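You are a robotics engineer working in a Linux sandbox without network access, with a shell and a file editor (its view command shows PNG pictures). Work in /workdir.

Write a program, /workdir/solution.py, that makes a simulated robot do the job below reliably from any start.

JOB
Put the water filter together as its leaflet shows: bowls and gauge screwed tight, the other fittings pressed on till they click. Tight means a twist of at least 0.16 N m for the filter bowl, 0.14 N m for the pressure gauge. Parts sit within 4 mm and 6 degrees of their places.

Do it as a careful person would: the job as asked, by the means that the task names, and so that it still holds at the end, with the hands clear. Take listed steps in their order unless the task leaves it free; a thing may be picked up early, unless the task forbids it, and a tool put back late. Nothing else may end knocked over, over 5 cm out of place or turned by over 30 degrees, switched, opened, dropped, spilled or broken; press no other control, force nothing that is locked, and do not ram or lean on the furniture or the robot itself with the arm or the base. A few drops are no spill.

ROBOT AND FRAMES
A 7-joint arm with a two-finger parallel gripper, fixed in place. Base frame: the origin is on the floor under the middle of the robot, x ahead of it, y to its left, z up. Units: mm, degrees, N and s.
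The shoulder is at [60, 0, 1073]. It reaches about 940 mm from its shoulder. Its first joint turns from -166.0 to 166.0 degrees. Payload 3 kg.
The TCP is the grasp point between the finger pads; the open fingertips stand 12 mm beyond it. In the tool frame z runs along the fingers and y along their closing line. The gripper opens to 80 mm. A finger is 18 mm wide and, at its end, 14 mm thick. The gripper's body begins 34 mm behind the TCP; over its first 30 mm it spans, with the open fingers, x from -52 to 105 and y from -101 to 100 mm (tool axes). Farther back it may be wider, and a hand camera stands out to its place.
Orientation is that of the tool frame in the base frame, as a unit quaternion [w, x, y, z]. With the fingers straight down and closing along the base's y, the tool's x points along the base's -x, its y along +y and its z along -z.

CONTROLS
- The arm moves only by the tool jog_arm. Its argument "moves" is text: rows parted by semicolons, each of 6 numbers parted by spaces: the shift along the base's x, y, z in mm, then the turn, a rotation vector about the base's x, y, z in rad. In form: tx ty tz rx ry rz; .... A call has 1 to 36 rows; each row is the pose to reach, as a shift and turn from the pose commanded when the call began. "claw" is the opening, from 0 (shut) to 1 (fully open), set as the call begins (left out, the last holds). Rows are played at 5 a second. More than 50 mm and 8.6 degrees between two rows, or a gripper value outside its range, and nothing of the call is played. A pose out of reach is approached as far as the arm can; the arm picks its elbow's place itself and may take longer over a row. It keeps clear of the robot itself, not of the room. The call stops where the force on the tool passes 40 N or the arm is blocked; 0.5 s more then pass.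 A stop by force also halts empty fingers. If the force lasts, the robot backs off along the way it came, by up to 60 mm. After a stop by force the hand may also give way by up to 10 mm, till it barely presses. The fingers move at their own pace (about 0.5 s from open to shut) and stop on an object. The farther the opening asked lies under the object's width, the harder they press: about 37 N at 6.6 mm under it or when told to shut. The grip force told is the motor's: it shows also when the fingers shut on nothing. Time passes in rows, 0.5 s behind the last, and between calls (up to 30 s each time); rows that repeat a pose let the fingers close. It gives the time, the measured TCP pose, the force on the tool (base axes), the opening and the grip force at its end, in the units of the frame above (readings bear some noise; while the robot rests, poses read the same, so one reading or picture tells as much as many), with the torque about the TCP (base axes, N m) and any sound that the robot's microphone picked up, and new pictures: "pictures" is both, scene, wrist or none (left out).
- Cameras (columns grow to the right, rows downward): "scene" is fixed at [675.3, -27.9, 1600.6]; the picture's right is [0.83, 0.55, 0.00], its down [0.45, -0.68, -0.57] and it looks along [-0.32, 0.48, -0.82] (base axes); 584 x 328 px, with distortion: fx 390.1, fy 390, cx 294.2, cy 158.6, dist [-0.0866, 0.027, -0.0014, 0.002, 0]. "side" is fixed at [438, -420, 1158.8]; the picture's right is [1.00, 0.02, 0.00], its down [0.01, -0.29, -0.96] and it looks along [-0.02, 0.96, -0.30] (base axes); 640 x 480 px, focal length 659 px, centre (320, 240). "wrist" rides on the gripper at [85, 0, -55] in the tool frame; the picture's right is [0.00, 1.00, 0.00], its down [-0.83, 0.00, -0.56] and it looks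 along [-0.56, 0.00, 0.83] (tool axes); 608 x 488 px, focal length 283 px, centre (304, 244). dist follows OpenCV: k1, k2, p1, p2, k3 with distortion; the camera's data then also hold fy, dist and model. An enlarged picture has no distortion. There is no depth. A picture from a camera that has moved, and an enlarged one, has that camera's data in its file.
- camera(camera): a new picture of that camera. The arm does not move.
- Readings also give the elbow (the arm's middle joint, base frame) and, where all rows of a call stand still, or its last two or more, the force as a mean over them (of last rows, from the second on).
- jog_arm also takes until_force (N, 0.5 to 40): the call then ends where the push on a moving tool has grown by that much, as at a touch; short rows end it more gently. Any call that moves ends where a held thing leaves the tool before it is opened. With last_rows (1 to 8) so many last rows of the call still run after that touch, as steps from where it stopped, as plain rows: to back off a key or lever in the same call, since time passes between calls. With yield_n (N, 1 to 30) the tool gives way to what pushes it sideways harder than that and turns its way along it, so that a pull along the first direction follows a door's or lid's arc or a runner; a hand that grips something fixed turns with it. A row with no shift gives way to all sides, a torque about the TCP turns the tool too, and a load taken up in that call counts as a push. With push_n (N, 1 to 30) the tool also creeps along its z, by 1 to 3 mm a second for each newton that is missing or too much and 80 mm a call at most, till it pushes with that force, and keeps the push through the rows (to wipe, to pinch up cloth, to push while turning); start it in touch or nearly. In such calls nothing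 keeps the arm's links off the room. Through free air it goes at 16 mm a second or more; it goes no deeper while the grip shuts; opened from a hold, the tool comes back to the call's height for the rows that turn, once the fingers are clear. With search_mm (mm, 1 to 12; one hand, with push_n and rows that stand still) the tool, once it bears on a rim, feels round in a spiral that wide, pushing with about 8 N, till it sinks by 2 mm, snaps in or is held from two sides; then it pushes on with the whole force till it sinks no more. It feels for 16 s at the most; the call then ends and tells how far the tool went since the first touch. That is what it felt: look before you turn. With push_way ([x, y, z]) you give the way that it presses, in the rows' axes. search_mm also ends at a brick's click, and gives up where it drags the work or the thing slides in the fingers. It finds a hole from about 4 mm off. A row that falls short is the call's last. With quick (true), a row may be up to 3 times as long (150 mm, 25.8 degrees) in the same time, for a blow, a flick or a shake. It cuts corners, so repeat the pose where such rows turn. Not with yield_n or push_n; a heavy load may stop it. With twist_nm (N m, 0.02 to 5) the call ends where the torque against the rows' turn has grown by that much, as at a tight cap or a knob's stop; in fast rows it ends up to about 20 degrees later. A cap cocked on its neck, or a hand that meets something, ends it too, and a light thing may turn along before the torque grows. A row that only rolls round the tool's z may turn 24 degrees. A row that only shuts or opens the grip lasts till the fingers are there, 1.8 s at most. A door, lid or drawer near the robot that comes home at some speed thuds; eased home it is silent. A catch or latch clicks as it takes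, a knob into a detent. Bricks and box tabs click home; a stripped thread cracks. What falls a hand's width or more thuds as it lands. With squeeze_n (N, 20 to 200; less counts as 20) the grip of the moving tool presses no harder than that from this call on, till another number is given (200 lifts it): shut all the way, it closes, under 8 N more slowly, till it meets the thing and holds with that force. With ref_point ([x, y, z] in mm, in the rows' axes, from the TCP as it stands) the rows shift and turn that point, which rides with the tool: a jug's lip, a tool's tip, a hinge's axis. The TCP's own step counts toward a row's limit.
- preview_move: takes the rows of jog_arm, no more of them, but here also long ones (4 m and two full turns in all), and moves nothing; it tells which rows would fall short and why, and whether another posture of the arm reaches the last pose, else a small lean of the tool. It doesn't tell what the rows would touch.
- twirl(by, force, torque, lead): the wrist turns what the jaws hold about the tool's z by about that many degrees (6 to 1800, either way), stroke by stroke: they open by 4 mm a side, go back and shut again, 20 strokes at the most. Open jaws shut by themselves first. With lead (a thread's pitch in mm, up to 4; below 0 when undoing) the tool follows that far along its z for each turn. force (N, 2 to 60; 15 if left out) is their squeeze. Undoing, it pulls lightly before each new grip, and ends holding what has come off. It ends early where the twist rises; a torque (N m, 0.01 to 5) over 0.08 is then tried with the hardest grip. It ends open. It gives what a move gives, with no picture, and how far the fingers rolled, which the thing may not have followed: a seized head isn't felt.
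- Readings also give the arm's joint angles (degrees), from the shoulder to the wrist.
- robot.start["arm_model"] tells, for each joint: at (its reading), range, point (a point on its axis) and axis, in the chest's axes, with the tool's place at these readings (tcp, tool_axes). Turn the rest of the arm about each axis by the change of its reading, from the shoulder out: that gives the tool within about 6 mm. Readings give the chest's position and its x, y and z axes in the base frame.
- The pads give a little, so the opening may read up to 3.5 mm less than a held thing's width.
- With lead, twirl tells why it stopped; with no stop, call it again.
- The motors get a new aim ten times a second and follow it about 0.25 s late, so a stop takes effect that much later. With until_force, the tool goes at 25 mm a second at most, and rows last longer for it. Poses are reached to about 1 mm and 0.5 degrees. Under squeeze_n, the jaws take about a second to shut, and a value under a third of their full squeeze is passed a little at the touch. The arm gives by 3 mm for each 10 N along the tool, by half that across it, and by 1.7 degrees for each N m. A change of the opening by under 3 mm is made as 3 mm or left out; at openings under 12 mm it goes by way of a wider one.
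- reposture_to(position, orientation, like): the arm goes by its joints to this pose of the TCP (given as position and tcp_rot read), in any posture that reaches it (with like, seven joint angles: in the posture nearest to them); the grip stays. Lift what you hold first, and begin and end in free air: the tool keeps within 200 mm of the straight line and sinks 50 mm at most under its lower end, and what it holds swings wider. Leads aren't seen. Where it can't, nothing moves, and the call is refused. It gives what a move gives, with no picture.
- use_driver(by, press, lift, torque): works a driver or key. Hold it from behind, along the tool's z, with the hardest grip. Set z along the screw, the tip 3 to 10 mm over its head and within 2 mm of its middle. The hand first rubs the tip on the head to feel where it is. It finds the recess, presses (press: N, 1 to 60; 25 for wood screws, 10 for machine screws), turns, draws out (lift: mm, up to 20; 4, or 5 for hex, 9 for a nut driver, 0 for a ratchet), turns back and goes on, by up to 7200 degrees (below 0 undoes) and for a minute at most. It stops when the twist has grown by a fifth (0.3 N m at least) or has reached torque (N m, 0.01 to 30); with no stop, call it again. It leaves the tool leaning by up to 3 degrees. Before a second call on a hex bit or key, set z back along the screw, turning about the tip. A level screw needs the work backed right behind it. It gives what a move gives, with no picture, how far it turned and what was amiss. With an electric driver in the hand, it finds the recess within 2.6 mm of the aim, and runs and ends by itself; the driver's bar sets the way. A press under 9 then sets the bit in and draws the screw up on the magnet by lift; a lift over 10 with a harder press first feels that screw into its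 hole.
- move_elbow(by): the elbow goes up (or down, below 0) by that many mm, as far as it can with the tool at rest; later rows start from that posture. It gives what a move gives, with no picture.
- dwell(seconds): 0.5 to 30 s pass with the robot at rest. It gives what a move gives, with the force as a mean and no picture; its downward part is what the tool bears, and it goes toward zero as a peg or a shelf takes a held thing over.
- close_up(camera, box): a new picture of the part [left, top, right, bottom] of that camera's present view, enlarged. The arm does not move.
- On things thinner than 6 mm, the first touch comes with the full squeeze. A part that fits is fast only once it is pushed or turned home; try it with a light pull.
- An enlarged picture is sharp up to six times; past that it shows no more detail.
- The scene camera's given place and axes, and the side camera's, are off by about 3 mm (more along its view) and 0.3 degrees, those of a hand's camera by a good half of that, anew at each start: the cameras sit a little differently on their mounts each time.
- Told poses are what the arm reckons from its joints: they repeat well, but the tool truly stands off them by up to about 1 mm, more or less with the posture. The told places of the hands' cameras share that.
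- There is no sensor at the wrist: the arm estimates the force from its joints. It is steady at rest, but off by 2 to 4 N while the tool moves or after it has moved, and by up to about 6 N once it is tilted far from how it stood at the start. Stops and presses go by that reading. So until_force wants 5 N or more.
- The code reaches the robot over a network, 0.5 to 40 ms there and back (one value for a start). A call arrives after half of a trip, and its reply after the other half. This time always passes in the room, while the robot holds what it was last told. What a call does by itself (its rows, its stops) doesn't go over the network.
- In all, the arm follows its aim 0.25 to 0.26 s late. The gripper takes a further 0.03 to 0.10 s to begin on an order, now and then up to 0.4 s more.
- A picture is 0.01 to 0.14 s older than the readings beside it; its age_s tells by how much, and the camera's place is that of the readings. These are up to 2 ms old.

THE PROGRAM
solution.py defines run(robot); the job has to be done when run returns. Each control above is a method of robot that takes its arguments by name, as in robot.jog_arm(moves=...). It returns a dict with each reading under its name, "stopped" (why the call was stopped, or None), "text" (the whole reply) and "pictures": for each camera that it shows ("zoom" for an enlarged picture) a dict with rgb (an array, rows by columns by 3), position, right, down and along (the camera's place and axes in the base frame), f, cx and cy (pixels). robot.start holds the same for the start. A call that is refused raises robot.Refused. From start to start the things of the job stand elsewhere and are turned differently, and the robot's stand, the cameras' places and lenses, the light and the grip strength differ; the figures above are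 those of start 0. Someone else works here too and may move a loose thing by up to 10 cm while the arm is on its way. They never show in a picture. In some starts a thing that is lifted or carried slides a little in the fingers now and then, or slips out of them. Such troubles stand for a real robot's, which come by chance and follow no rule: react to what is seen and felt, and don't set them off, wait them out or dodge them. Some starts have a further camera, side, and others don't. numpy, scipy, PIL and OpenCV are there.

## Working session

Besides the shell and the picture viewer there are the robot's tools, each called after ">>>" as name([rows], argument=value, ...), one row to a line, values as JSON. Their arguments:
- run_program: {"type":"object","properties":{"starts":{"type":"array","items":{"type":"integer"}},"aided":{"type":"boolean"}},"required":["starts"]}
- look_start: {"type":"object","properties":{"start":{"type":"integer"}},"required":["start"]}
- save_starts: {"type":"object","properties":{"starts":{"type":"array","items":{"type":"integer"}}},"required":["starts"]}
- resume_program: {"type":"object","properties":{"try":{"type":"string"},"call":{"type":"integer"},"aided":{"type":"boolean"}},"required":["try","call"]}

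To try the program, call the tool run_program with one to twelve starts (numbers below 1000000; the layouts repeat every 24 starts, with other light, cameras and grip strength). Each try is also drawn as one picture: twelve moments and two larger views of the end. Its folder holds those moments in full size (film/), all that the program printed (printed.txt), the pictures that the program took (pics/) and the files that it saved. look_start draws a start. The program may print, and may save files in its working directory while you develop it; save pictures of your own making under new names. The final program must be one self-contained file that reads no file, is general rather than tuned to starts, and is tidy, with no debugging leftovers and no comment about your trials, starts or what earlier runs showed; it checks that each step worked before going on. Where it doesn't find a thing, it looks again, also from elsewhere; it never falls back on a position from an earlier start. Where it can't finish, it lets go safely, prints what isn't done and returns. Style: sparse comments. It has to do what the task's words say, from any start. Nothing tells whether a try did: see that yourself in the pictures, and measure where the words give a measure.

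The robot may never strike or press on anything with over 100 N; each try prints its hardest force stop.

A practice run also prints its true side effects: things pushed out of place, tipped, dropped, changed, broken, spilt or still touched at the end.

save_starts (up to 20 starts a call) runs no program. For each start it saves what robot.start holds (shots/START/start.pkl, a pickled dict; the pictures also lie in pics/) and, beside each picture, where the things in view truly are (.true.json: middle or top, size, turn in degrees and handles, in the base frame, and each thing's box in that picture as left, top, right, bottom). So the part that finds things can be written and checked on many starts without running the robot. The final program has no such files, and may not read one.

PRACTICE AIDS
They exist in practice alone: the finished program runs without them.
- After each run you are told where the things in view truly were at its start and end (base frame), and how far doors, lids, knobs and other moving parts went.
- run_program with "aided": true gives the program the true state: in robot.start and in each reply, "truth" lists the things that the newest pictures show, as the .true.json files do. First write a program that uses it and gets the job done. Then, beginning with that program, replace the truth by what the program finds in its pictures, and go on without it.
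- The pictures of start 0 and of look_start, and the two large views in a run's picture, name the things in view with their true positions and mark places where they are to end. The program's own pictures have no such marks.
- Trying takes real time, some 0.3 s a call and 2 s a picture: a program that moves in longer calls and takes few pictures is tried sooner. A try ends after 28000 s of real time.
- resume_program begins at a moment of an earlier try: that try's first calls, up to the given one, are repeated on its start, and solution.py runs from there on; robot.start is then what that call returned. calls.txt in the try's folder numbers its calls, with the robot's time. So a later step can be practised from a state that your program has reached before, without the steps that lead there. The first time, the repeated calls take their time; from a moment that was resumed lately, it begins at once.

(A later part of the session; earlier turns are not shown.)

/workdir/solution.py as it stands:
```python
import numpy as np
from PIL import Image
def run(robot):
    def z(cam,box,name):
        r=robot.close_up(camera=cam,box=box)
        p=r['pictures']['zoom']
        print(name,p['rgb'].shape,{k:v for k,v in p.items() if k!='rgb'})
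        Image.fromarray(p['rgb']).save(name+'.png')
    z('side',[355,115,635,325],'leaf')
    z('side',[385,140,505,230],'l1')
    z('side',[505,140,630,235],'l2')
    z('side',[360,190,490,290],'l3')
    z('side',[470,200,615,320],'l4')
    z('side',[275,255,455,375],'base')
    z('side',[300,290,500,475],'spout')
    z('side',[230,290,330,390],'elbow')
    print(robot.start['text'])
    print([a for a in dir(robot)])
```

View /workdir/tmp/a.png

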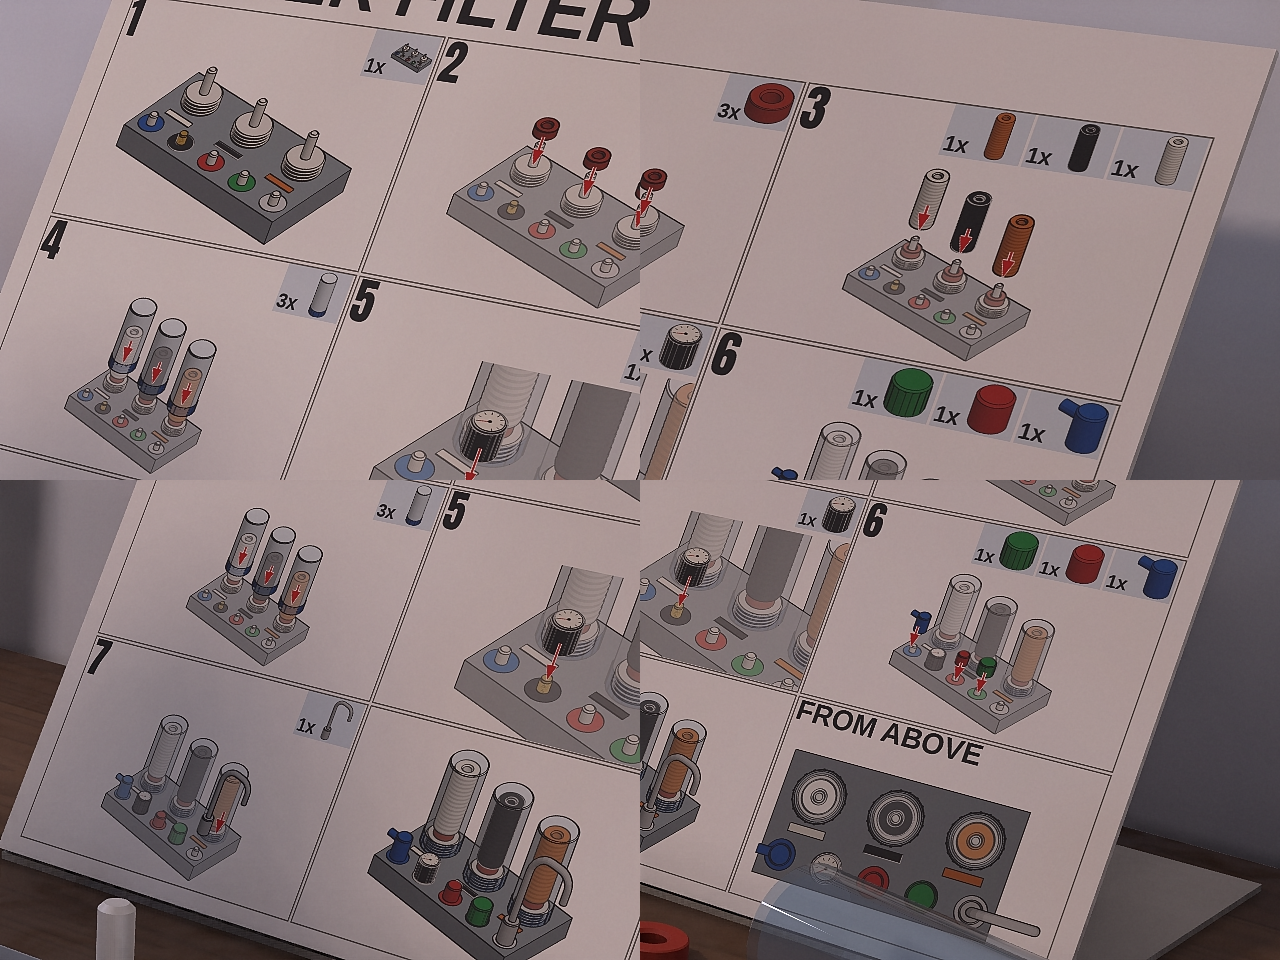

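View /workdir/tmp/b.png

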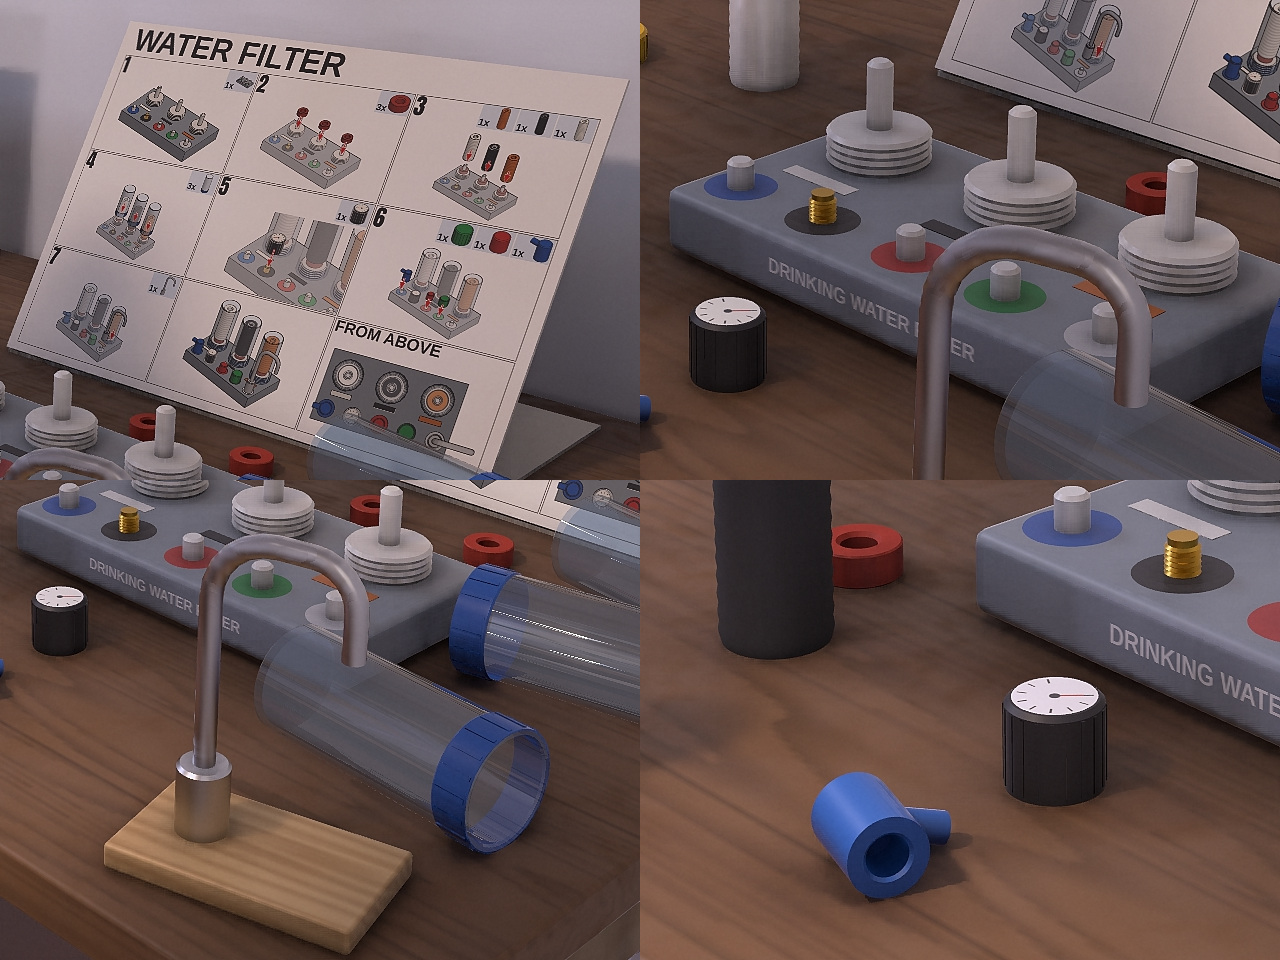

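```bash
cd /workdir; python3 -c "
import json,glob,pickle,collections
S=collections.defaultdict(set)
for s in range(24):
    for f in glob.glob(f'shots/{s}/pics/*.true.json'):
        for t in json.load(open(f))['things']:
            S[t['name']].add((tuple(t['size']),tuple(t['foot_top_z']), tuple(sorted(t.keys()))))
    d=pickle.load(open(f'shots/{s}/start.pkl','rb'))
    w=d['wrist']; sc=d['scene']
    print(s,w['rgb'].shape,w['f'],w['cx'],w['cy'],w.get('dist'),'|',sc['rgb'].shape,sc['f'],sc['position'],sc.get('dist'),sc.get('model'))
for k,v in S.items(): print(k,v)
"; cat runs/003_start0/calls.txt; cat runs/003_start0/printed.txt | head -3
```

```text
1 0.0 s close_up
2 0.2 s close_up
3 0.4 s close_up
4 0.5 s close_up
5 0.7 s close_up
6 0.9 s close_up
7 1.0 s close_up
8 1.2 s close_up
leaf (480, 640, 3) {'position': array([ 438. , -420. , 1158.8]), 'right': array([0.9997, 0.0226, 0.    ]), 'down': array([ 0.0067, -0.295 , -0.9555]), 'along': array([-0.0216,  0.9552, -0.2951]), 'f': 1507.2, 'cx': -80.0, 'cy': 285.7, 'age_s': 0.074}
l1 (480, 640, 3) {'position': array([ 438. , -420. , 1158.8]), 'right': array([0.9997, 0.0226, 0.    ]), 'down': array([ 0.0067, -0.295 , -0.9555]), 'along': array([-0.0216,  0.9552, -0.2951]), 'f': 3516.8, 'cx': -346.7, 'cy': 533.3, 'age_s': 0.111}
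l2 (480, 640, 3) {'position': array([ 438. , -420. , 1158.8]), 'right': array([0.9997, 0.0226, 0.    ]), 'down': array([ 0.0067, -0.295 , -0.9555]), 'along': array([-0.0216,  0.9552, -0.2951]), 'f': 3331.7, 'cx': -930.5, 'cy': 505.3, 'age_s': 0.082}Traceback (most recent call last):
  File "<string>", line 9, in <module>
    w=d['wrist']; sc=d['scene']
      ~^^^^^^^^^
KeyError: 'wrist'
```

>>> look_start(start=1)

```text
time: 0.0
position: [515.7, 84.9, 983.7]
tcp_rot: [-0.001, -0.001, 1.0, 0.0]
ft_force: [0.0, 0.0, 0.0]
wrist_torque: [0.0, 0.0, 0.0]
width: 80.0
grip_force: 0.0
joint angles: [10.3, -7.3, 0.3, 141.1, 0.1, 46.3, 10.4]
elbow: [100.9, 7.9, 1397.0]
chest position: [-0.1, 0.2, 1073.0]
chest axes: [[1.0, 0.0, 0.0], [0.0, 1.0, 0.0], [0.0, 0.0, 1.0]]
pictures: runs/004_start1/pics/000_scene.png, runs/004_start1/pics/000_wrist.png, runs/004_start1/pics/000_side.png
```

```bash
cd /workdir; python3 -c "
import json,glob,pickle,collections
S=collections.defaultdict(set)
for s in range(24):
    for f in glob.glob(f'shots/{s}/pics/*.true.json'):
        for t in json.load(open(f))['things']:
            S[t['name']].add((tuple(t['size']),tuple(t['foot_top_z'])))
    d=pickle.load(open(f'shots/{s}/start.pkl','rb'))['pictures']
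    w=d['wrist']; sc=d['scene']
    print(s,w['rgb'].shape,w['f'],w['cx'],w['cy'],w.get('dist'),'|',sc['rgb'].shape,sc['f'],sc['position'],sc.get('dist'),sc.get('model'))
for k,v in S.items(): print(k,v)
"
```

```text
0 (488, 608, 3) 282.8 304.0 244.0 None | (328, 584, 3) 390.1 [ 675.3  -27.9 1600.6] [-0.0866  0.027  -0.0014  0.002   0.    ] radial
1 (488, 608, 3) 282.8 304.0 244.0 None | (328, 584, 3) 421.6 [ -32.5 -599.6 1743. ] [-0.0866  0.027  -0.0014  0.002   0.    ] radial
2 (488, 608, 3) 282.8 304.0 244.0 None | (328, 584, 3) 421.6 [ 673.7  649.  1648.4] [-0.0866  0.027  -0.0014  0.002   0.    ] radial
3 (488, 608, 3) 282.8 304.0 244.0 None | (328, 584, 3) 377.8 [ 421.6  -24.  1621.8] [-0.0866  0.027  -0.0014  0.002   0.    ] radial
4 (488, 608, 3) 282.8 304.0 244.0 None | (328, 584, 3) 339.2 [-274.4  784.2 1541.4] [-0.0866  0.027  -0.0014  0.002   0.    ] radial
5 (488, 608, 3) 282.8 304.0 244.0 None | (328, 584, 3) 421.6 [ 521.5 -511.1 1785.6] [-0.0866  0.027  -0.0014  0.002   0.    ] radial
6 (488, 608, 3) 282.8 304.0 244.0 None | (328, 584, 3) 374.4 [-156.5  514.6 1564.3] [-0.0866  0.027  -0.0014  0.002   0.    ] radial
7 (488, 608, 3) 282.8 304.0 244.0 None | (328, 584, 3) 420.7 [ 527.4 -152.2 1605.6] [-0.0866  0.027  -0.0014  0.002   0.    ] radial
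8 (488, 608, 3) 282.8 304.0 244.0 None | (328, 584, 3) 421.6 [-405.   510.2 1785.4] [-0.0866  0.027  -0.0014  0.002   0.    ] radial
9 (488, 608, 3) 282.8 304.0 244.0 None | (328, 584, 3) 421.3 [-339.9  640.  1492.9] [-0.0866  0.027  -0.0014  0.002   0.    ] radial
10 (488, 608, 3) 282.8 304.0 244.0 None | (328, 584, 3) 357.6 [ 426.3 -252.7 1402. ] [-0.0866  0.027  -0.0014  0.002   0.    ] radial
11 (488, 608, 3) 282.8 304.0 244.0 None | (328, 584, 3) 383.9 [ 586.9  -25.8 1594.9] [-0.0866  0.027  -0.0014  0.002   0.    ] radial
12 (488, 608, 3) 282.8 304.0 244.0 None | (328, 584, 3) 361.3 [-120.5  476.9 1539.7] [-0.0866  0.027  -0.0014  0.002   0.    ] radial
13 (488, 608, 3) 282.8 304.0 244.0 None | (328, 584, 3) 421.6 [ 339.3 -148.1 1485.7] [-0.0866  0.027  -0.0014  0.002   0.    ] radial
14 (488, 608, 3) 282.8 304.0 244.0 None | (328, 584, 3) 421.6 [  81.7 -529.7 1429.2] [-0.0866  0.027  -0.0014  0.002   0.    ] radial
15 (488, 608, 3) 282.8 304.0 244.0 None | (328, 584, 3) 421.6 [-499.3 1034.3 1502.3] [-0.0866  0.027  -0.0014  0.002   0.    ] radial
16 (488, 608, 3) 282.8 304.0 244.0 None | (328, 584, 3) 421.6 [ 505.3  -24.3 1582.6] [-0.0866  0.027  -0.0014  0.002   0.    ] radial
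17 (488, 608, 3) 282.8 304.0 244.0 None | (328, 584, 3) 421.6 [-580.1  625.5 1509.4] [-0.0866  0.027  -0.0014  0.002   0.    ] radial
18 (488, 608, 3) 282.8 304.0 244.0 None | (328, 584, 3) 354.0 [ -16.1  729.1 1561.8] [-0.0866  0.027  -0.0014  0.002   0.    ] radial
19 (488, 608, 3) 282.8 304.0 244.0 None | (328, 584, 3) 421.6 [ 305.5 -245.9 1391.5] [-0.0866  0.027  -0.0014  0.002   0.    ] radial
20 (488, 608, 3) 282.8 304.0 244.0 None | (328, 584, 3) 413.8 [ 462.5 -162.1 1305.6] [-0.0866  0.027  -0.0014  0.002   0.    ] radial
21 (488, 608, 3) 282.8 304.0 244.0 None | (328, 584, 3) 360.3 [-304.7  713.5 1457. ] [-0.0866  0.027  -0.0014  0.002   0.    ] radial
22 (488, 608, 3) 282.8 304.0 244.0 None | (328, 584, 3) 380.2 [ 573.1 -161.8 1351.3] [-0.0866  0.027  -0.0014  0.002   0.    ] radial
23 (488, 608, 3) 282.8 304.0 244.0 None | (328, 584, 3) 421.6 [ 416.9 -129.6 1510.8] [-0.0866  0.027  -0.0014  0.002   0.    ] radial
filter base {((254.0, 134.0, 80.0), (730.0, 810.0))}
cartridge seal {((31.0, 29.0, 12.0), (730.0, 742.0))}
sediment cartridge {((39.0, 39.0, 95.0), (730.0, 825.0))}
carbon cartridge {((39.0, 39.0, 95.0), (730.0, 825.0))}
ceramic cartridge {((39.0, 39.0, 95.0), (730.0, 825.0))}
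filter bowl {((57.0, 57.0, 132.0), (719.0, 797.0)), ((57.0, 57.0, 132.0), (719.0, 798.0)), ((57.0, 57.0, 132.0), (730.0, 862.0)), ((57.0, 57.0, 132.0), (730.0, 787.0))}
inlet elbow {((38.0, 24.0, 32.0), (723.0, 758.0))}
pressure gauge {((31.0, 30.0, 28.0), (730.0, 758.0))}
drain cap {((23.0, 22.0, 20.0), (730.0, 750.0))}
tap knob {((31.0, 30.0, 24.0), (730.0, 754.0))}
filter spout {((83.0, 24.0, 146.0), (741.0, 889.0))}
spout holder {((115.0, 66.0, 26.0), (730.0, 756.0))}
jar lid {((55.0, 55.0, 16.0), (730.0, 746.0))}
```

View /workdir/runs/004_start1/pics/000_wrist.png

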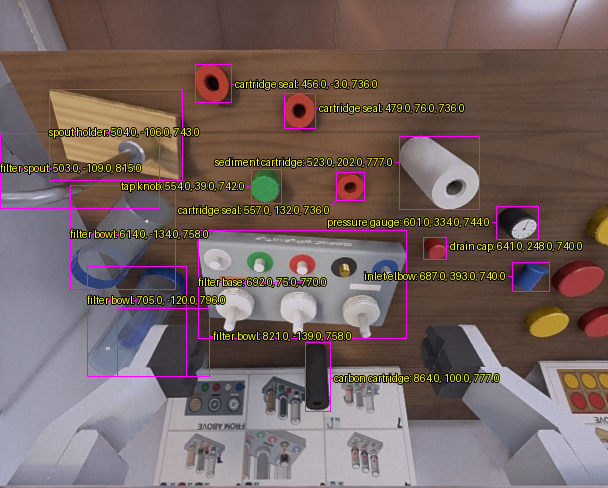

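```bash
mkdir -p /workdir/src && cd /workdir && cat > src/devlib.py <<'E'
import numpy as np, json, pickle
from scipy.spatial.transform import Rotation as Rot
from PIL import Image
np.set_printoptions(precision=2, suppress=True, linewidth=160)
def rv(v): return Rot.from_rotvec(v).as_matrix()
def rlog(R): return Rot.from_matrix(R).as_rotvec()
def rz(d): return rv([0,0,np.radians(d)])
def ry(d): return rv([0,np.radians(d),0])
def rx(d): return rv([np.radians(d),0,0])
def q2R(q): return Rot.from_quat([q[1],q[2],q[3],q[0]]).as_matrix()
def R2q(R):
    q=Rot.from_matrix(R).as_quat(); return [float(q[3]),float(q[0]),float(q[1]),float(q[2])]
DOWN=np.diag([-1.,1,-1])
class Dev:
    def __init__(s,robot):
        s.robot=robot; s.r=robot.start; s.p=np.array(s.r['position'],float); s.R=q2R(s.r['tcp_rot']); s.n=0; s.log=[]
    def note(s,r,quiet=False):
        s.r=r
        if not quiet:
            extra=[l for l in r['text'].split('\n') if l.split(':')[0] not in ('time','position','tcp_rot','ft_force','wrist_torque','width','grip_force','joint angles','elbow','chest position','chest axes','truth')]
            print('t',r['time'],'p',r['position'],'dp',np.array(r['position'])-s.p,'F',r['ft_force'],'T',r['wrist_torque'],'w',r['width'],r['grip_force'],'q',r['joint angles'],r['stopped'],extra)
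        return r
    def sync(s):
        s.p=np.array(s.r['position'],float); s.R=q2R(s.r['tcp_rot'])
    def go(s,p,R=None,step=40,astep=8,hold=0,quiet=False,**kw):
        p=np.array(p,float); R=s.R if R is None else R
        while True:
            d=p-s.p; w=rlog(R@s.R.T)
            n=max(1,int(np.ceil(max(np.linalg.norm(d)/step,np.degrees(np.linalg.norm(w))/astep))))
            m=min(n,36-hold)
            rows=[np.r_[d,w]*(i+1)/n for i in range(m)]
            if m==n: rows+=[rows[-1]]*hold
            r=s.robot.jog_arm(moves='; '.join(' '.join(f'{x:.5f}' for x in row) for row in rows),**kw)
            s.p=s.p+d*m/n; s.R=rv(w*m/n)@s.R
            s.note(r,quiet)
            if r['stopped'] or 'push_n' in kw:
                s.sync(); return r
            if m==n: return r
    def rel(s,d,**kw): return s.go(s.p+np.array(d,float),**kw)
    def claw(s,w,n=3,**kw):
        return s.note(s.robot.jog_arm(moves='; '.join(['0 0 0 0 0 0']*n),claw=w/80,**kw))
    def pic(s,name,cam='wrist',box=None):
        if box is None:
            r=s.robot.camera(camera=cam); p=r['pictures'][cam]
        else:
            r=s.robot.close_up(camera=cam,box=[float(b) for b in box]); p=r['pictures']['zoom']
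        p=dict(p); p['tcp']=s.r['position']; p['rot']=s.r['tcp_rot']; p['width']=s.r['width']; p['truth']=r.get('truth'); p['keys']=list(r.keys())
        Image.fromarray(p['rgb']).save(name+'.png'); pickle.dump(p,open(name+'.pkl','wb'))
        return p
    def truth(s,name):
        t=s.robot.start['truth']
        t=t['things'] if isinstance(t,dict) else t
        return [x for x in t if x['name']==name]
def proj(c,P):
    d=np.asarray(P,float)-c['position']
    return np.stack([c['cx']+c['f']*(d@c['right'])/(d@c['along']),c['cy']+c['f']*(d@c['down'])/(d@c['along'])],-1)
def boxat(c,P,half):
    u=proj(c,P); h=half*c['f']/((np.asarray(P)-c['position'])@c['along'])
    H,W=c['rgb'].shape[:2]
    return [max(0,u[0]-h),max(0,u[1]-h*H/W),min(W,u[0]+h),min(H,u[1]+h*H/W)]
E
cat > mk.sh <<'E'
#!/bin/bash
cat /workdir/src/devlib.py "$1" > /workdir/solution.py
E
chmod +x mk.sh
cat > src/e1.py <<'E'
def run(robot):
    d=Dev(robot)
    print(robot.start['truth'] if 'truth' in robot.start else robot.start.keys())
    side=robot.start['pictures']['side']
    # hand in front of side camera
    d.go([400,250,1060],DOWN)
    d.go([430,150,1000],DOWN)
    for k,a in enumerate([0,45,90,-45,-90]):
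        d.go([430,150,1000],rz(a)@DOWN,hold=1)
        d.pic(f'hand{k}','side',boxat(side,[430,150,1060],150))
    d.go([430,150,1000],DOWN,hold=1)
    d.claw(0)
    d.pic('handshut','side',boxat(side,[430,150,1060],150))
    d.pic('wshut'); d.pic('wshutz',box=[234,300,374,420])
    d.claw(30)
    d.pic('w30'); d.pic('w30z',box=[204,290,404,450])
    d.claw(80)
    d.pic('w80')
    # base from above
    B=np.array([495,502,760.])
    for k,(a,t) in enumerate([(45,0),(45,34),(135,20),(-45,20)]):
        R=rz(a)@ry(t)@DOWN
        along=R@np.array([-0.5627,0,0.8267])
        cam=B-along*260
        p=cam-R@np.array([85,0,-55.])
        d.go(p,R,hold=1)
        c=d.pic(f'base{k}')
        d.pic(f'base{k}z',box=boxat(c,B,150))
        Rb=rz(-45)
        if k<2:
          for j,x in enumerate([-80,0,80]):
            d.pic(f'base{k}z{j}',box=boxat(c,B+Rb@[x,0,0],80))
E
./mk.sh src/e1.py
```

```text
(no output)
```

>>> run_program(starts=[0], aided=true)

```text
start 0: the program ran to its end; ended at 39 s after 40 calls; force stops 0; side effects: none; picture: runs/005_start0/film.png
truly, at the start (base frame, mm): filter base middle [495.0, 502.0, 770.0], turned -45.0 degrees; cartridge seal middle [585.0, 605.0, 736.0], turned -55.0 degrees; sediment cartridge middle [394.0, 775.0, 777.0], turned -69.0 degrees; cartridge seal middle [317.0, 581.0, 736.0], turned 133.0 degrees; carbon cartridge middle [296.0, 528.0, 777.0], turned 125.0 degrees; cartridge seal middle [647.0, 545.0, 736.0], turned -104.0 degrees; ceramic cartridge middle [221.0, 416.0, 777.0], turned -96.0 degrees; filter bowl middle [731.0, 458.0, 758.0], turned 122.0 degrees; filter bowl middle [666.0, 370.0, 758.0], turned -35.0 degrees; filter bowl middle [554.0, 288.0, 758.0], turned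 130.0 degrees; inlet elbow middle [350.0, 373.0, 740.0], turned -155.0 degrees; pressure gauge middle [392.0, 426.0, 744.0], turned 144.0 degrees; drain cap middle [107.0, 531.0, 740.0], turned -15.0 degrees; tap knob middle [147.0, 607.0, 742.0], turned -176.0 degrees; filter spout middle [491.0, 214.0, 815.0], turned -31.0 degrees
truly, at the end (base frame, mm): filter base middle [495.0, 502.0, 770.0], turned -45.0 degrees; cartridge seal middle [585.0, 605.0, 736.0], turned -55.0 degrees; sediment cartridge middle [394.0, 775.0, 777.0], turned -69.0 degrees; cartridge seal middle [317.0, 581.0, 736.0], turned 133.0 degrees; carbon cartridge middle [296.0, 528.0, 777.0], turned 125.0 degrees; cartridge seal middle [647.0, 545.0, 736.0], turned -104.0 degrees; ceramic cartridge middle [221.0, 416.0, 777.0], turned -96.0 degrees; filter bowl middle [731.0, 458.0, 758.0], turned 122.0 degrees; filter bowl middle [666.0, 370.0, 758.0], turned -35.0 degrees; filter bowl middle [554.0, 288.0, 758.0], turned 130.0 degrees; inlet elbow middle [350.0, 373.0, 740.0], turned -155.0 degrees; pressure gauge middle [392.0, 426.0, 744.0], turned 144.0 degrees; drain cap middle [107.0, 531.0, 740.0], turned -15.0 degrees; tap knob middle [147.0, 607.0, 742.0], turned -176.0 degrees; filter spout middle [491.0, 214.0, 815.0], turned -31.0 degrees; water filter leaflet middle [704.0, 706.0, 863.0], turned -44.0 degrees
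-25.2, 53.2, -48.7] None ["joints allow a turn about the tool's z of: [180.0, -190.0]"]
t 13.1 p [430.1, 150.4, 999.6] dp [ 0.1  0.4 -0.4] F [0.8, -0.7, 0.5] T [0.13, 0.15, 0.11] w 80.0 0.0 q [44.3, -21.6, -22.4, 151.2, -10.7, 49.5, 75.3] None ["joints allow a turn about the tool's z of: [50.0, -320.0]"]
t 15.2 p [430.0, 150.4, 999.9] dp [ 0.   0.4 -0.1] F [1.0, -1.2, 0.2] T [0.18, 0.13, -0.01] w 80.0 0.1 q [37.7, -20.8, -15.7, 151.2, -7.4, 49.2, 117.8] None ["joints allow a turn about the tool's z of: [0.0, -360.0]"]
t 18.5 p [429.9, 150.5, 999.7] dp [-0.1  0.5 -0.3] F [0.4, -1.4, 0.9] T [0.2, 0.14, 0.12] w 80.0 0.1 q [51.3, -22.9, -29.4, 151.0, -14.3, 50.1, 33.0] None ["joints allow a turn about the tool's z of: [90.0, -280.0]"]
t 20.0 p [429.9, 150.5, 999.7] dp [-0.1  0.5 -0.3] F [0.4, -1.4, 0.9] T [0.2, 0.15, 0.13] w 0.0 28.6 q [51.3, -22.9, -29.4, 151.0, -14.3, 50.1, 33.0] None ['mean force: [0.43, -1.42, 0.91]', "joints allow a turn about the tool's z of: [90.0, -280.0]"]
t 21.9 p [429.9, 150.5, 999.7] dp [-0.1  0.5 -0.3] F [0.4, -1.4, 0.9] T [0.19, 0.14, 0.13] w 30.0 0.0 q [51.3, -22.9, -29.4, 151.0, -14.3, 50.1, 33.0] None ['mean force: [0.44, -1.43, 0.92]', "joints allow a turn about the tool's z of: [90.0, -280.0]"]
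t 23.8 p [429.9, 150.5, 999.7] dp [-0.1  0.5 -0.3] F [0.4, -1.4, 0.9] T [0.2, 0.14, 0.12] w 80.0 0.1 q [51.3, -22.9, -29.4, 151.0, -14.3, 50.1, 33.0] None ['mean force: [0.44, -1.44, 0.91]', "joints allow a turn about the tool's z of: [90.0, -280.0]"]
t 26.5 p [451.8, 459.1, 919.8] dp [ 0.15  0.45 -0.14] F [0.3, -1.7, 1.2] T [0.23, -0.05, 0.06] w 80.0 0.1 q [67.7, 21.3, -19.0, 114.9, 9.3, 45.3, -1.5] None ["joints allow a turn about the tool's z of: [150.0, -220.0]"]
t 29.2 p [513.0, 519.4, 925.7] dp [-9.31 -9.91 -1.18] F [0.1, -0.8, 1.4] T [-0.06, 0.0, -0.1] w 80.0 0.0 q [53.1, 65.4, -13.6, 34.7, 12.7, 110.1, 0.3] None ['out of reach, approached as far as the arm can: row 5 (row 5: the arm is stretched; short by 14.0 mm and 5.0 degrees)', "joints allow a turn about the tool's z of: [120.0, -210.0]"]
t 33.4 p [487.1, 490.8, 930.5] dp [-9.95 -9.15 -0.76] F [0.9, 0.4, 0.5] T [0.06, 0.06, -0.03] w 80.0 0.1 q [59.9, 27.8, -8.6, 101.5, -13.8, 53.7, -74.6] None ["joints allow a turn about the tool's z of: [230.0, -140.0]"]
t 39.1 p [483.2, 494.8, 930.1] dp [-9.75 -9.25 -1.16] F [-0.1, 0.1, 2.0] T [-0.17, 0.06, -0.02] w 80.0 0.1 q [70.5, 29.9, -27.7, 102.1, 35.3, 56.2, 69.7] None ["joints allow a turn about the tool's z of: [50.0, -330.0]"]
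```

```bash
cd /workdir; cat > mont.py <<'E'
import sys
from PIL import Image
out,cols=sys.argv[1],int(sys.argv[2])
fs=sys.argv[3:]
sc=1.0
if fs[0].startswith('s='): sc=float(fs[0][2:]); fs=fs[1:]
ims=[Image.open(f).convert('RGB') for f in fs]
ims=[i.resize((int(i.width*sc),int(i.height*sc)),Image.LANCZOS) if sc!=1 else i for i in ims]
w=max(i.width for i in ims); h=max(i.height for i in ims)
M=Image.new('RGB',(w*cols,h*((len(ims)+cols-1)//cols)))
for k,i in enumerate(ims): M.paste(i,((k%cols)*w,(k//cols)*h))
M.save('/workdir/tmp/'+out+'.png')
E
cd runs/005_start0; python3 ../../mont.py a 3 hand{0,1,2,3,4}.png handshut.png; python3 ../../mont.py b 3 wshut.png wshutz.png w30z.png base0.png base0z.png base1z.png; head -c 1500 printed.txt
```

```text
[{'name': 'filter base', 'centre': [495.0, 502.0, 770.0], 'size': [254.0, 134.0, 80.0], 'yaw': -45.0, 'tilt': 0, 'foot_top_z': [730.0, 810.0]}, {'name': 'cartridge seal', 'centre': [585.0, 605.0, 736.0], 'size': [31.0, 29.0, 12.0], 'yaw': -55.0, 'tilt': 0, 'foot_top_z': [730.0, 742.0]}, {'name': 'sediment cartridge', 'centre': [394.0, 775.0, 777.0], 'size': [39.0, 39.0, 95.0], 'yaw': -69.0, 'tilt': 0, 'foot_top_z': [730.0, 825.0]}, {'name': 'cartridge seal', 'centre': [317.0, 581.0, 736.0], 'size': [31.0, 29.0, 12.0], 'yaw': 133.0, 'tilt': 0, 'foot_top_z': [730.0, 742.0]}, {'name': 'carbon cartridge', 'centre': [296.0, 528.0, 777.0], 'size': [39.0, 39.0, 95.0], 'yaw': 125.0, 'tilt': 0, 'foot_top_z': [730.0, 825.0]}, {'name': 'cartridge seal', 'centre': [647.0, 545.0, 736.0], 'size': [31.0, 29.0, 12.0], 'yaw': -104.0, 'tilt': 0, 'foot_top_z': [730.0, 742.0]}, {'name': 'ceramic cartridge', 'centre': [221.0, 416.0, 777.0], 'size': [39.0, 39.0, 95.0], 'yaw': -96.0, 'tilt': 0, 'foot_top_z': [730.0, 825.0]}, {'name': 'filter bowl',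 'centre': [731.0, 458.0, 758.0], 'size': [57.0, 57.0, 132.0], 'yaw': 122.0, 'tilt': 90, 'foot_top_z': [730.0, 787.0]}, {'name': 'filter bowl', 'centre': [666.0, 370.0, 758.0], 'size': [57.0, 57.0, 132.0], 'yaw': -35.0, 'tilt': 90, 'foot_top_z': [730.0, 787.0]}, {'name': 'filter bowl', 'centre': [554.0, 288.0, 758.0], 'size': [57.0, 57.0, 132.0], 'yaw': 130.0, 'tilt': 90, 'foot_top_z': [730.0, 787.0]}, {'name': 'inlet elbow', 'centre': [350.0, 373.0, 740.
```

View /workdir/tmp/a.png

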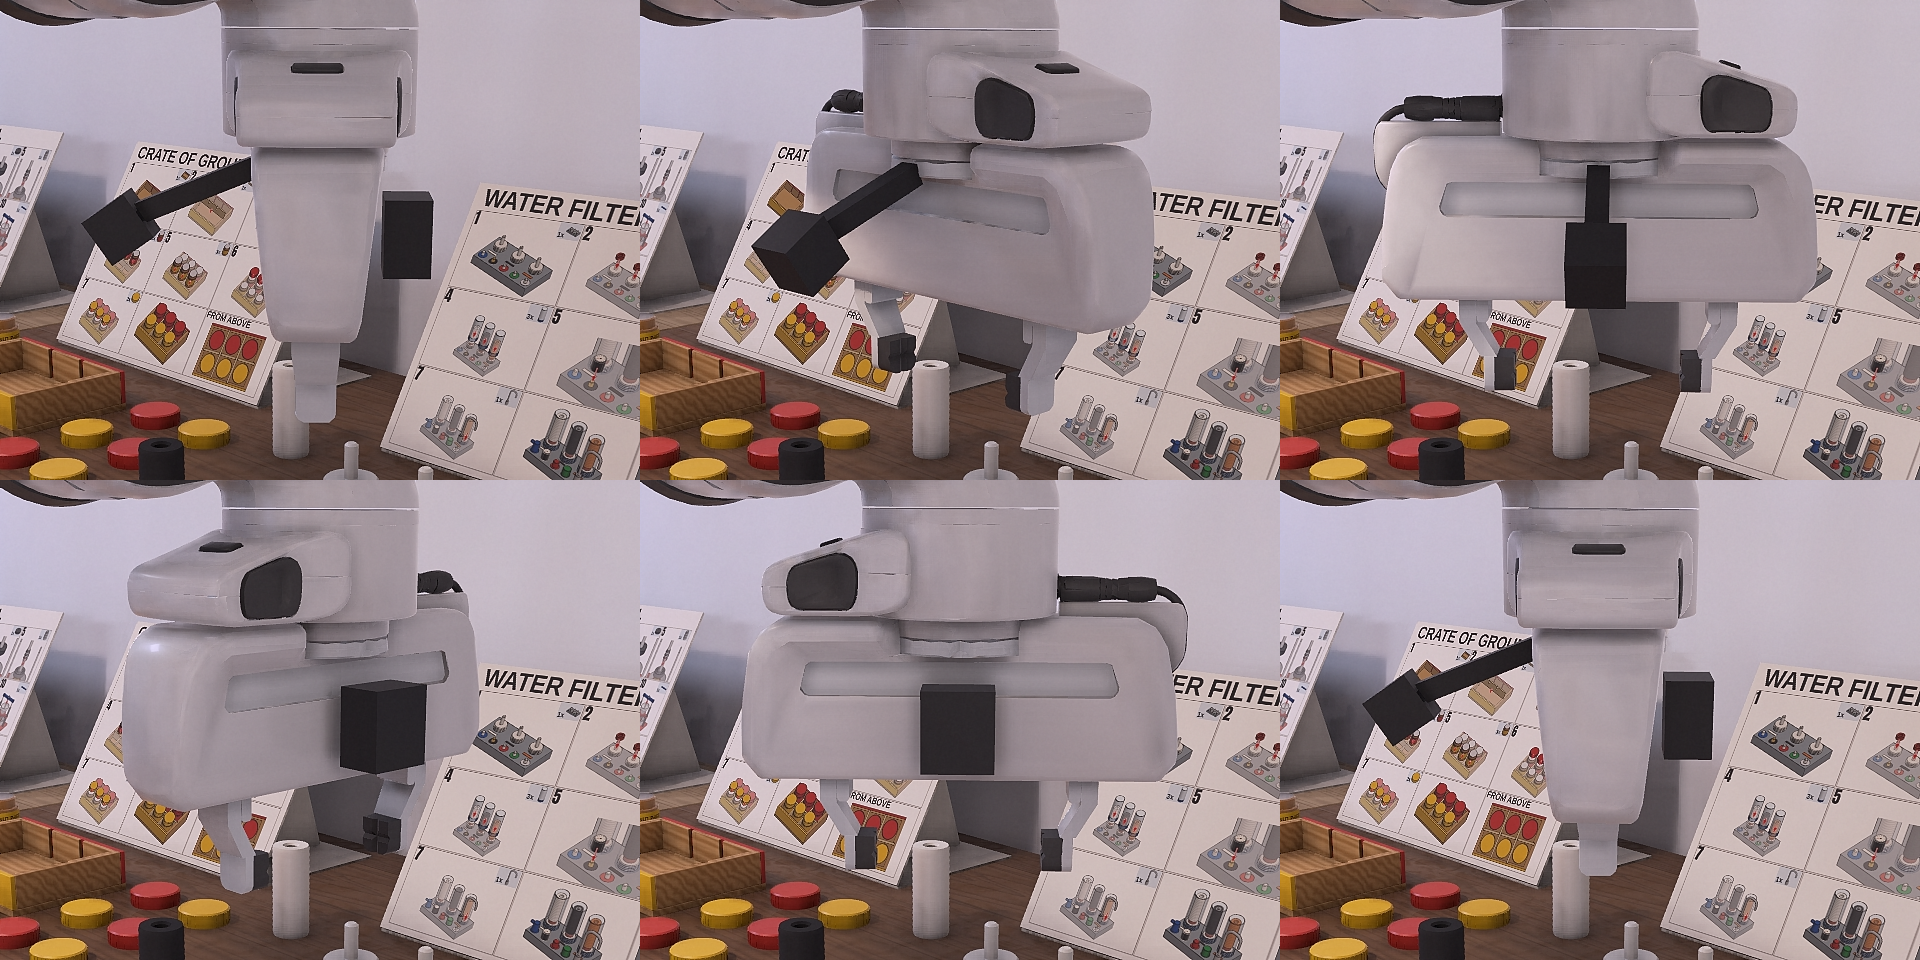

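View /workdir/tmp/b.png

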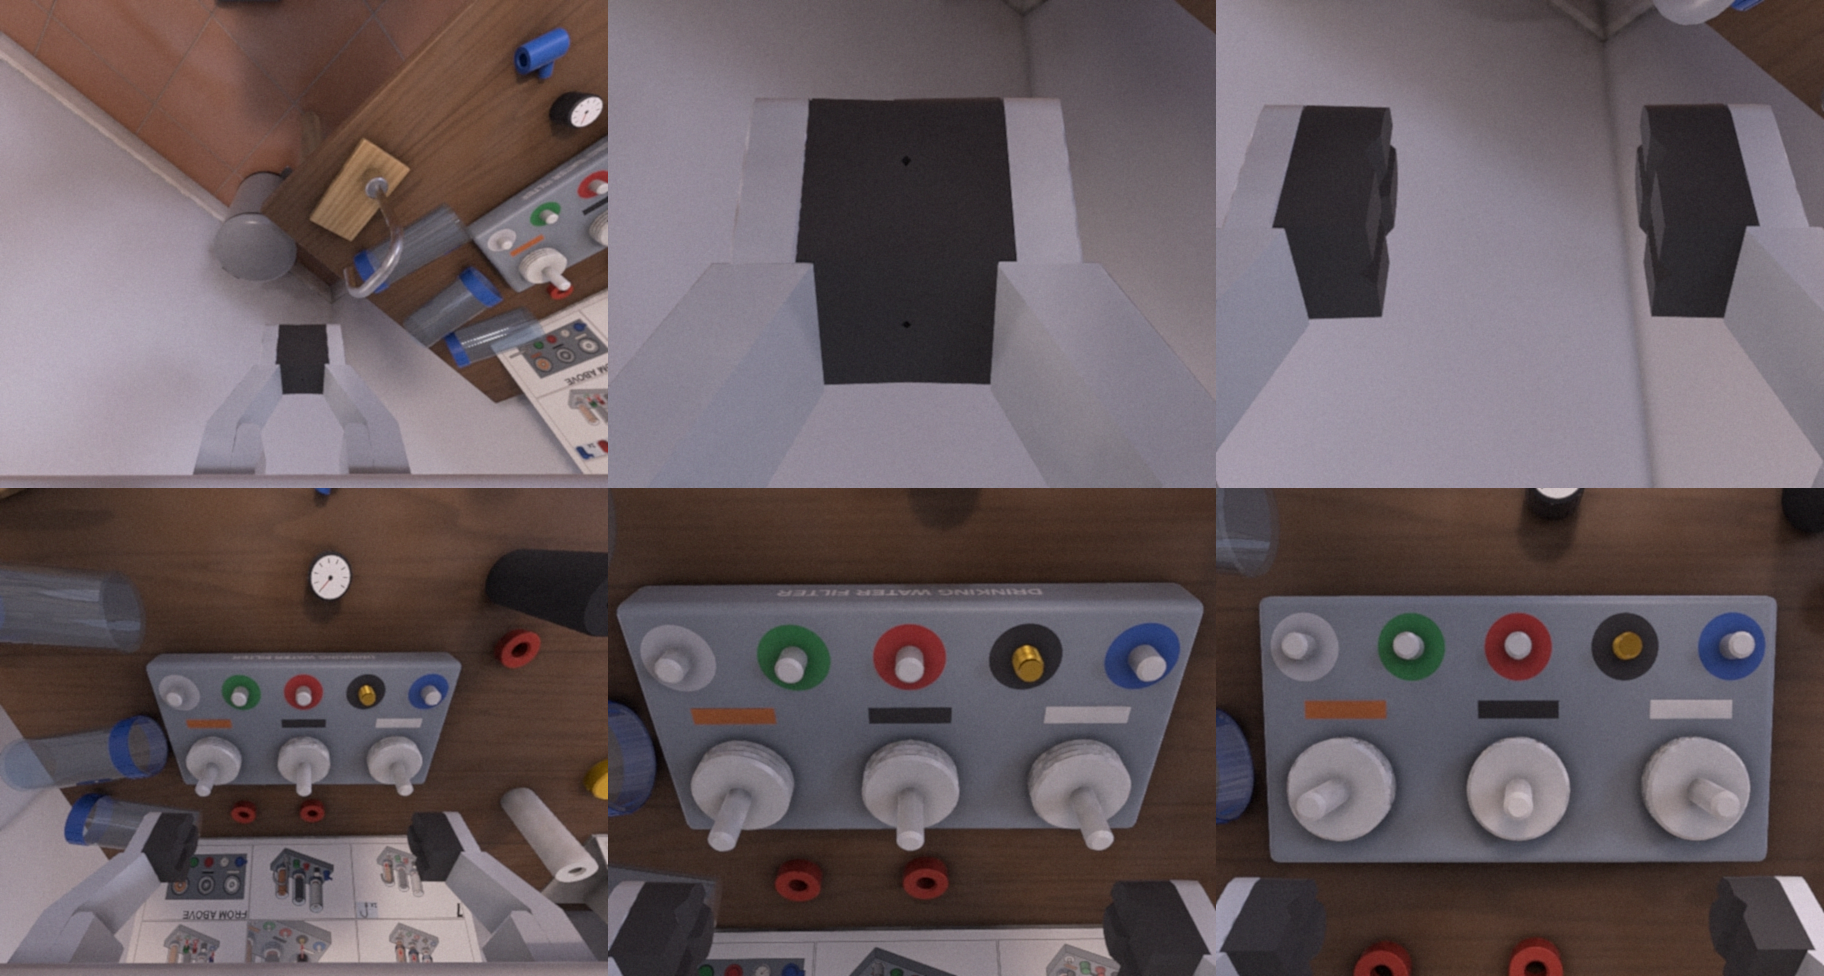

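```bash
cd /workdir; cat > an.py <<'E'
exec(open('/workdir/src/devlib.py').read())
import cv2
def L(f): return pickle.load(open(f,'rb'))
def rect(c,O,ex,ey,xr,yr,s=4,grid=10):
    xs=np.arange(xr[0],xr[1],1/s); ys=np.arange(yr[1],yr[0],-1/s)
    X,Y=np.meshgrid(xs,ys)
    P=np.array(O,float)+X[...,None]*np.array(ex)+Y[...,None]*np.array(ey)
    u=proj(c,P).astype(np.float32)-0.5
    im=cv2.remap(c['rgb'],u[...,0],u[...,1],cv2.INTER_CUBIC)
    if grid:
        o=im.copy()
        for x in range(int(np.ceil(xr[0]/grid))*grid,int(xr[1]),grid):
            cv2.line(o,(int((x-xr[0])*s),0),(int((x-xr[0])*s),im.shape[0]),(255,255,0) if x%(5*grid)==0 else (0,255,255),1)
        for y in range(int(np.ceil(yr[0]/grid))*grid,int(yr[1]),grid):
            cv2.line(o,(0,int((yr[1]-y)*s)),(im.shape[1],int((yr[1]-y)*s)),(255,255,0) if y%(5*grid)==0 else (0,255,255),1)
        im=cv2.addWeighted(im,.7,o,.3,0)
        for x in range(int(np.ceil(xr[0]/grid/2))*grid*2,int(xr[1]),grid*2): cv2.putText(im,str(x),(int((x-xr[0])*s)+1,10),0,.35,(255,255,0))
        for y in range(int(np.ceil(yr[0]/grid/2))*grid*2,int(yr[1]),grid*2): cv2.putText(im,str(y),(0,int((yr[1]-y)*s)-1),0,.35,(255,255,0))
    return im
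def save(n,im): Image.fromarray(im).save('/workdir/tmp/'+n+'.png')
def tri(cs,us):
    A=np.zeros((3,3));b=np.zeros(3)
    for c,u in zip(cs,us):
        d=c['along']+c['right']*(u[0]-c['cx'])/c['f']+c['down']*(u[1]-c['cy'])/c['f']; d/=np.linalg.norm(d)
        M=np.eye(3)-np.outer(d,d); A+=M; b+=M@c['position']
    return np.linalg.solve(A,b)
E
python3 -c "
exec(open('an.py').read())
r='runs/005_start0/'
ims=[]
for k in [0,4]:
    c=L(r+f'hand{k}.pkl'); R=q2R(c['rot'])
    ims.append(rect(c,c['tcp'],R[:,0] if k==0 else R[:,1],-R[:,2],(-120,120),(-25,160),4))
save('a',np.hstack(ims))
Rb=rz(-45)
ims=[rect(L(r+f'base{k}z.pkl'),[495,502,758],Rb[:,0],Rb[:,1],(-135,135),(-80,80),3.5) for k in range(4)]
save('b',np.vstack([np.hstack(ims[:2]),np.hstack(ims[2:])]))
"
```

```text
(no output)
```

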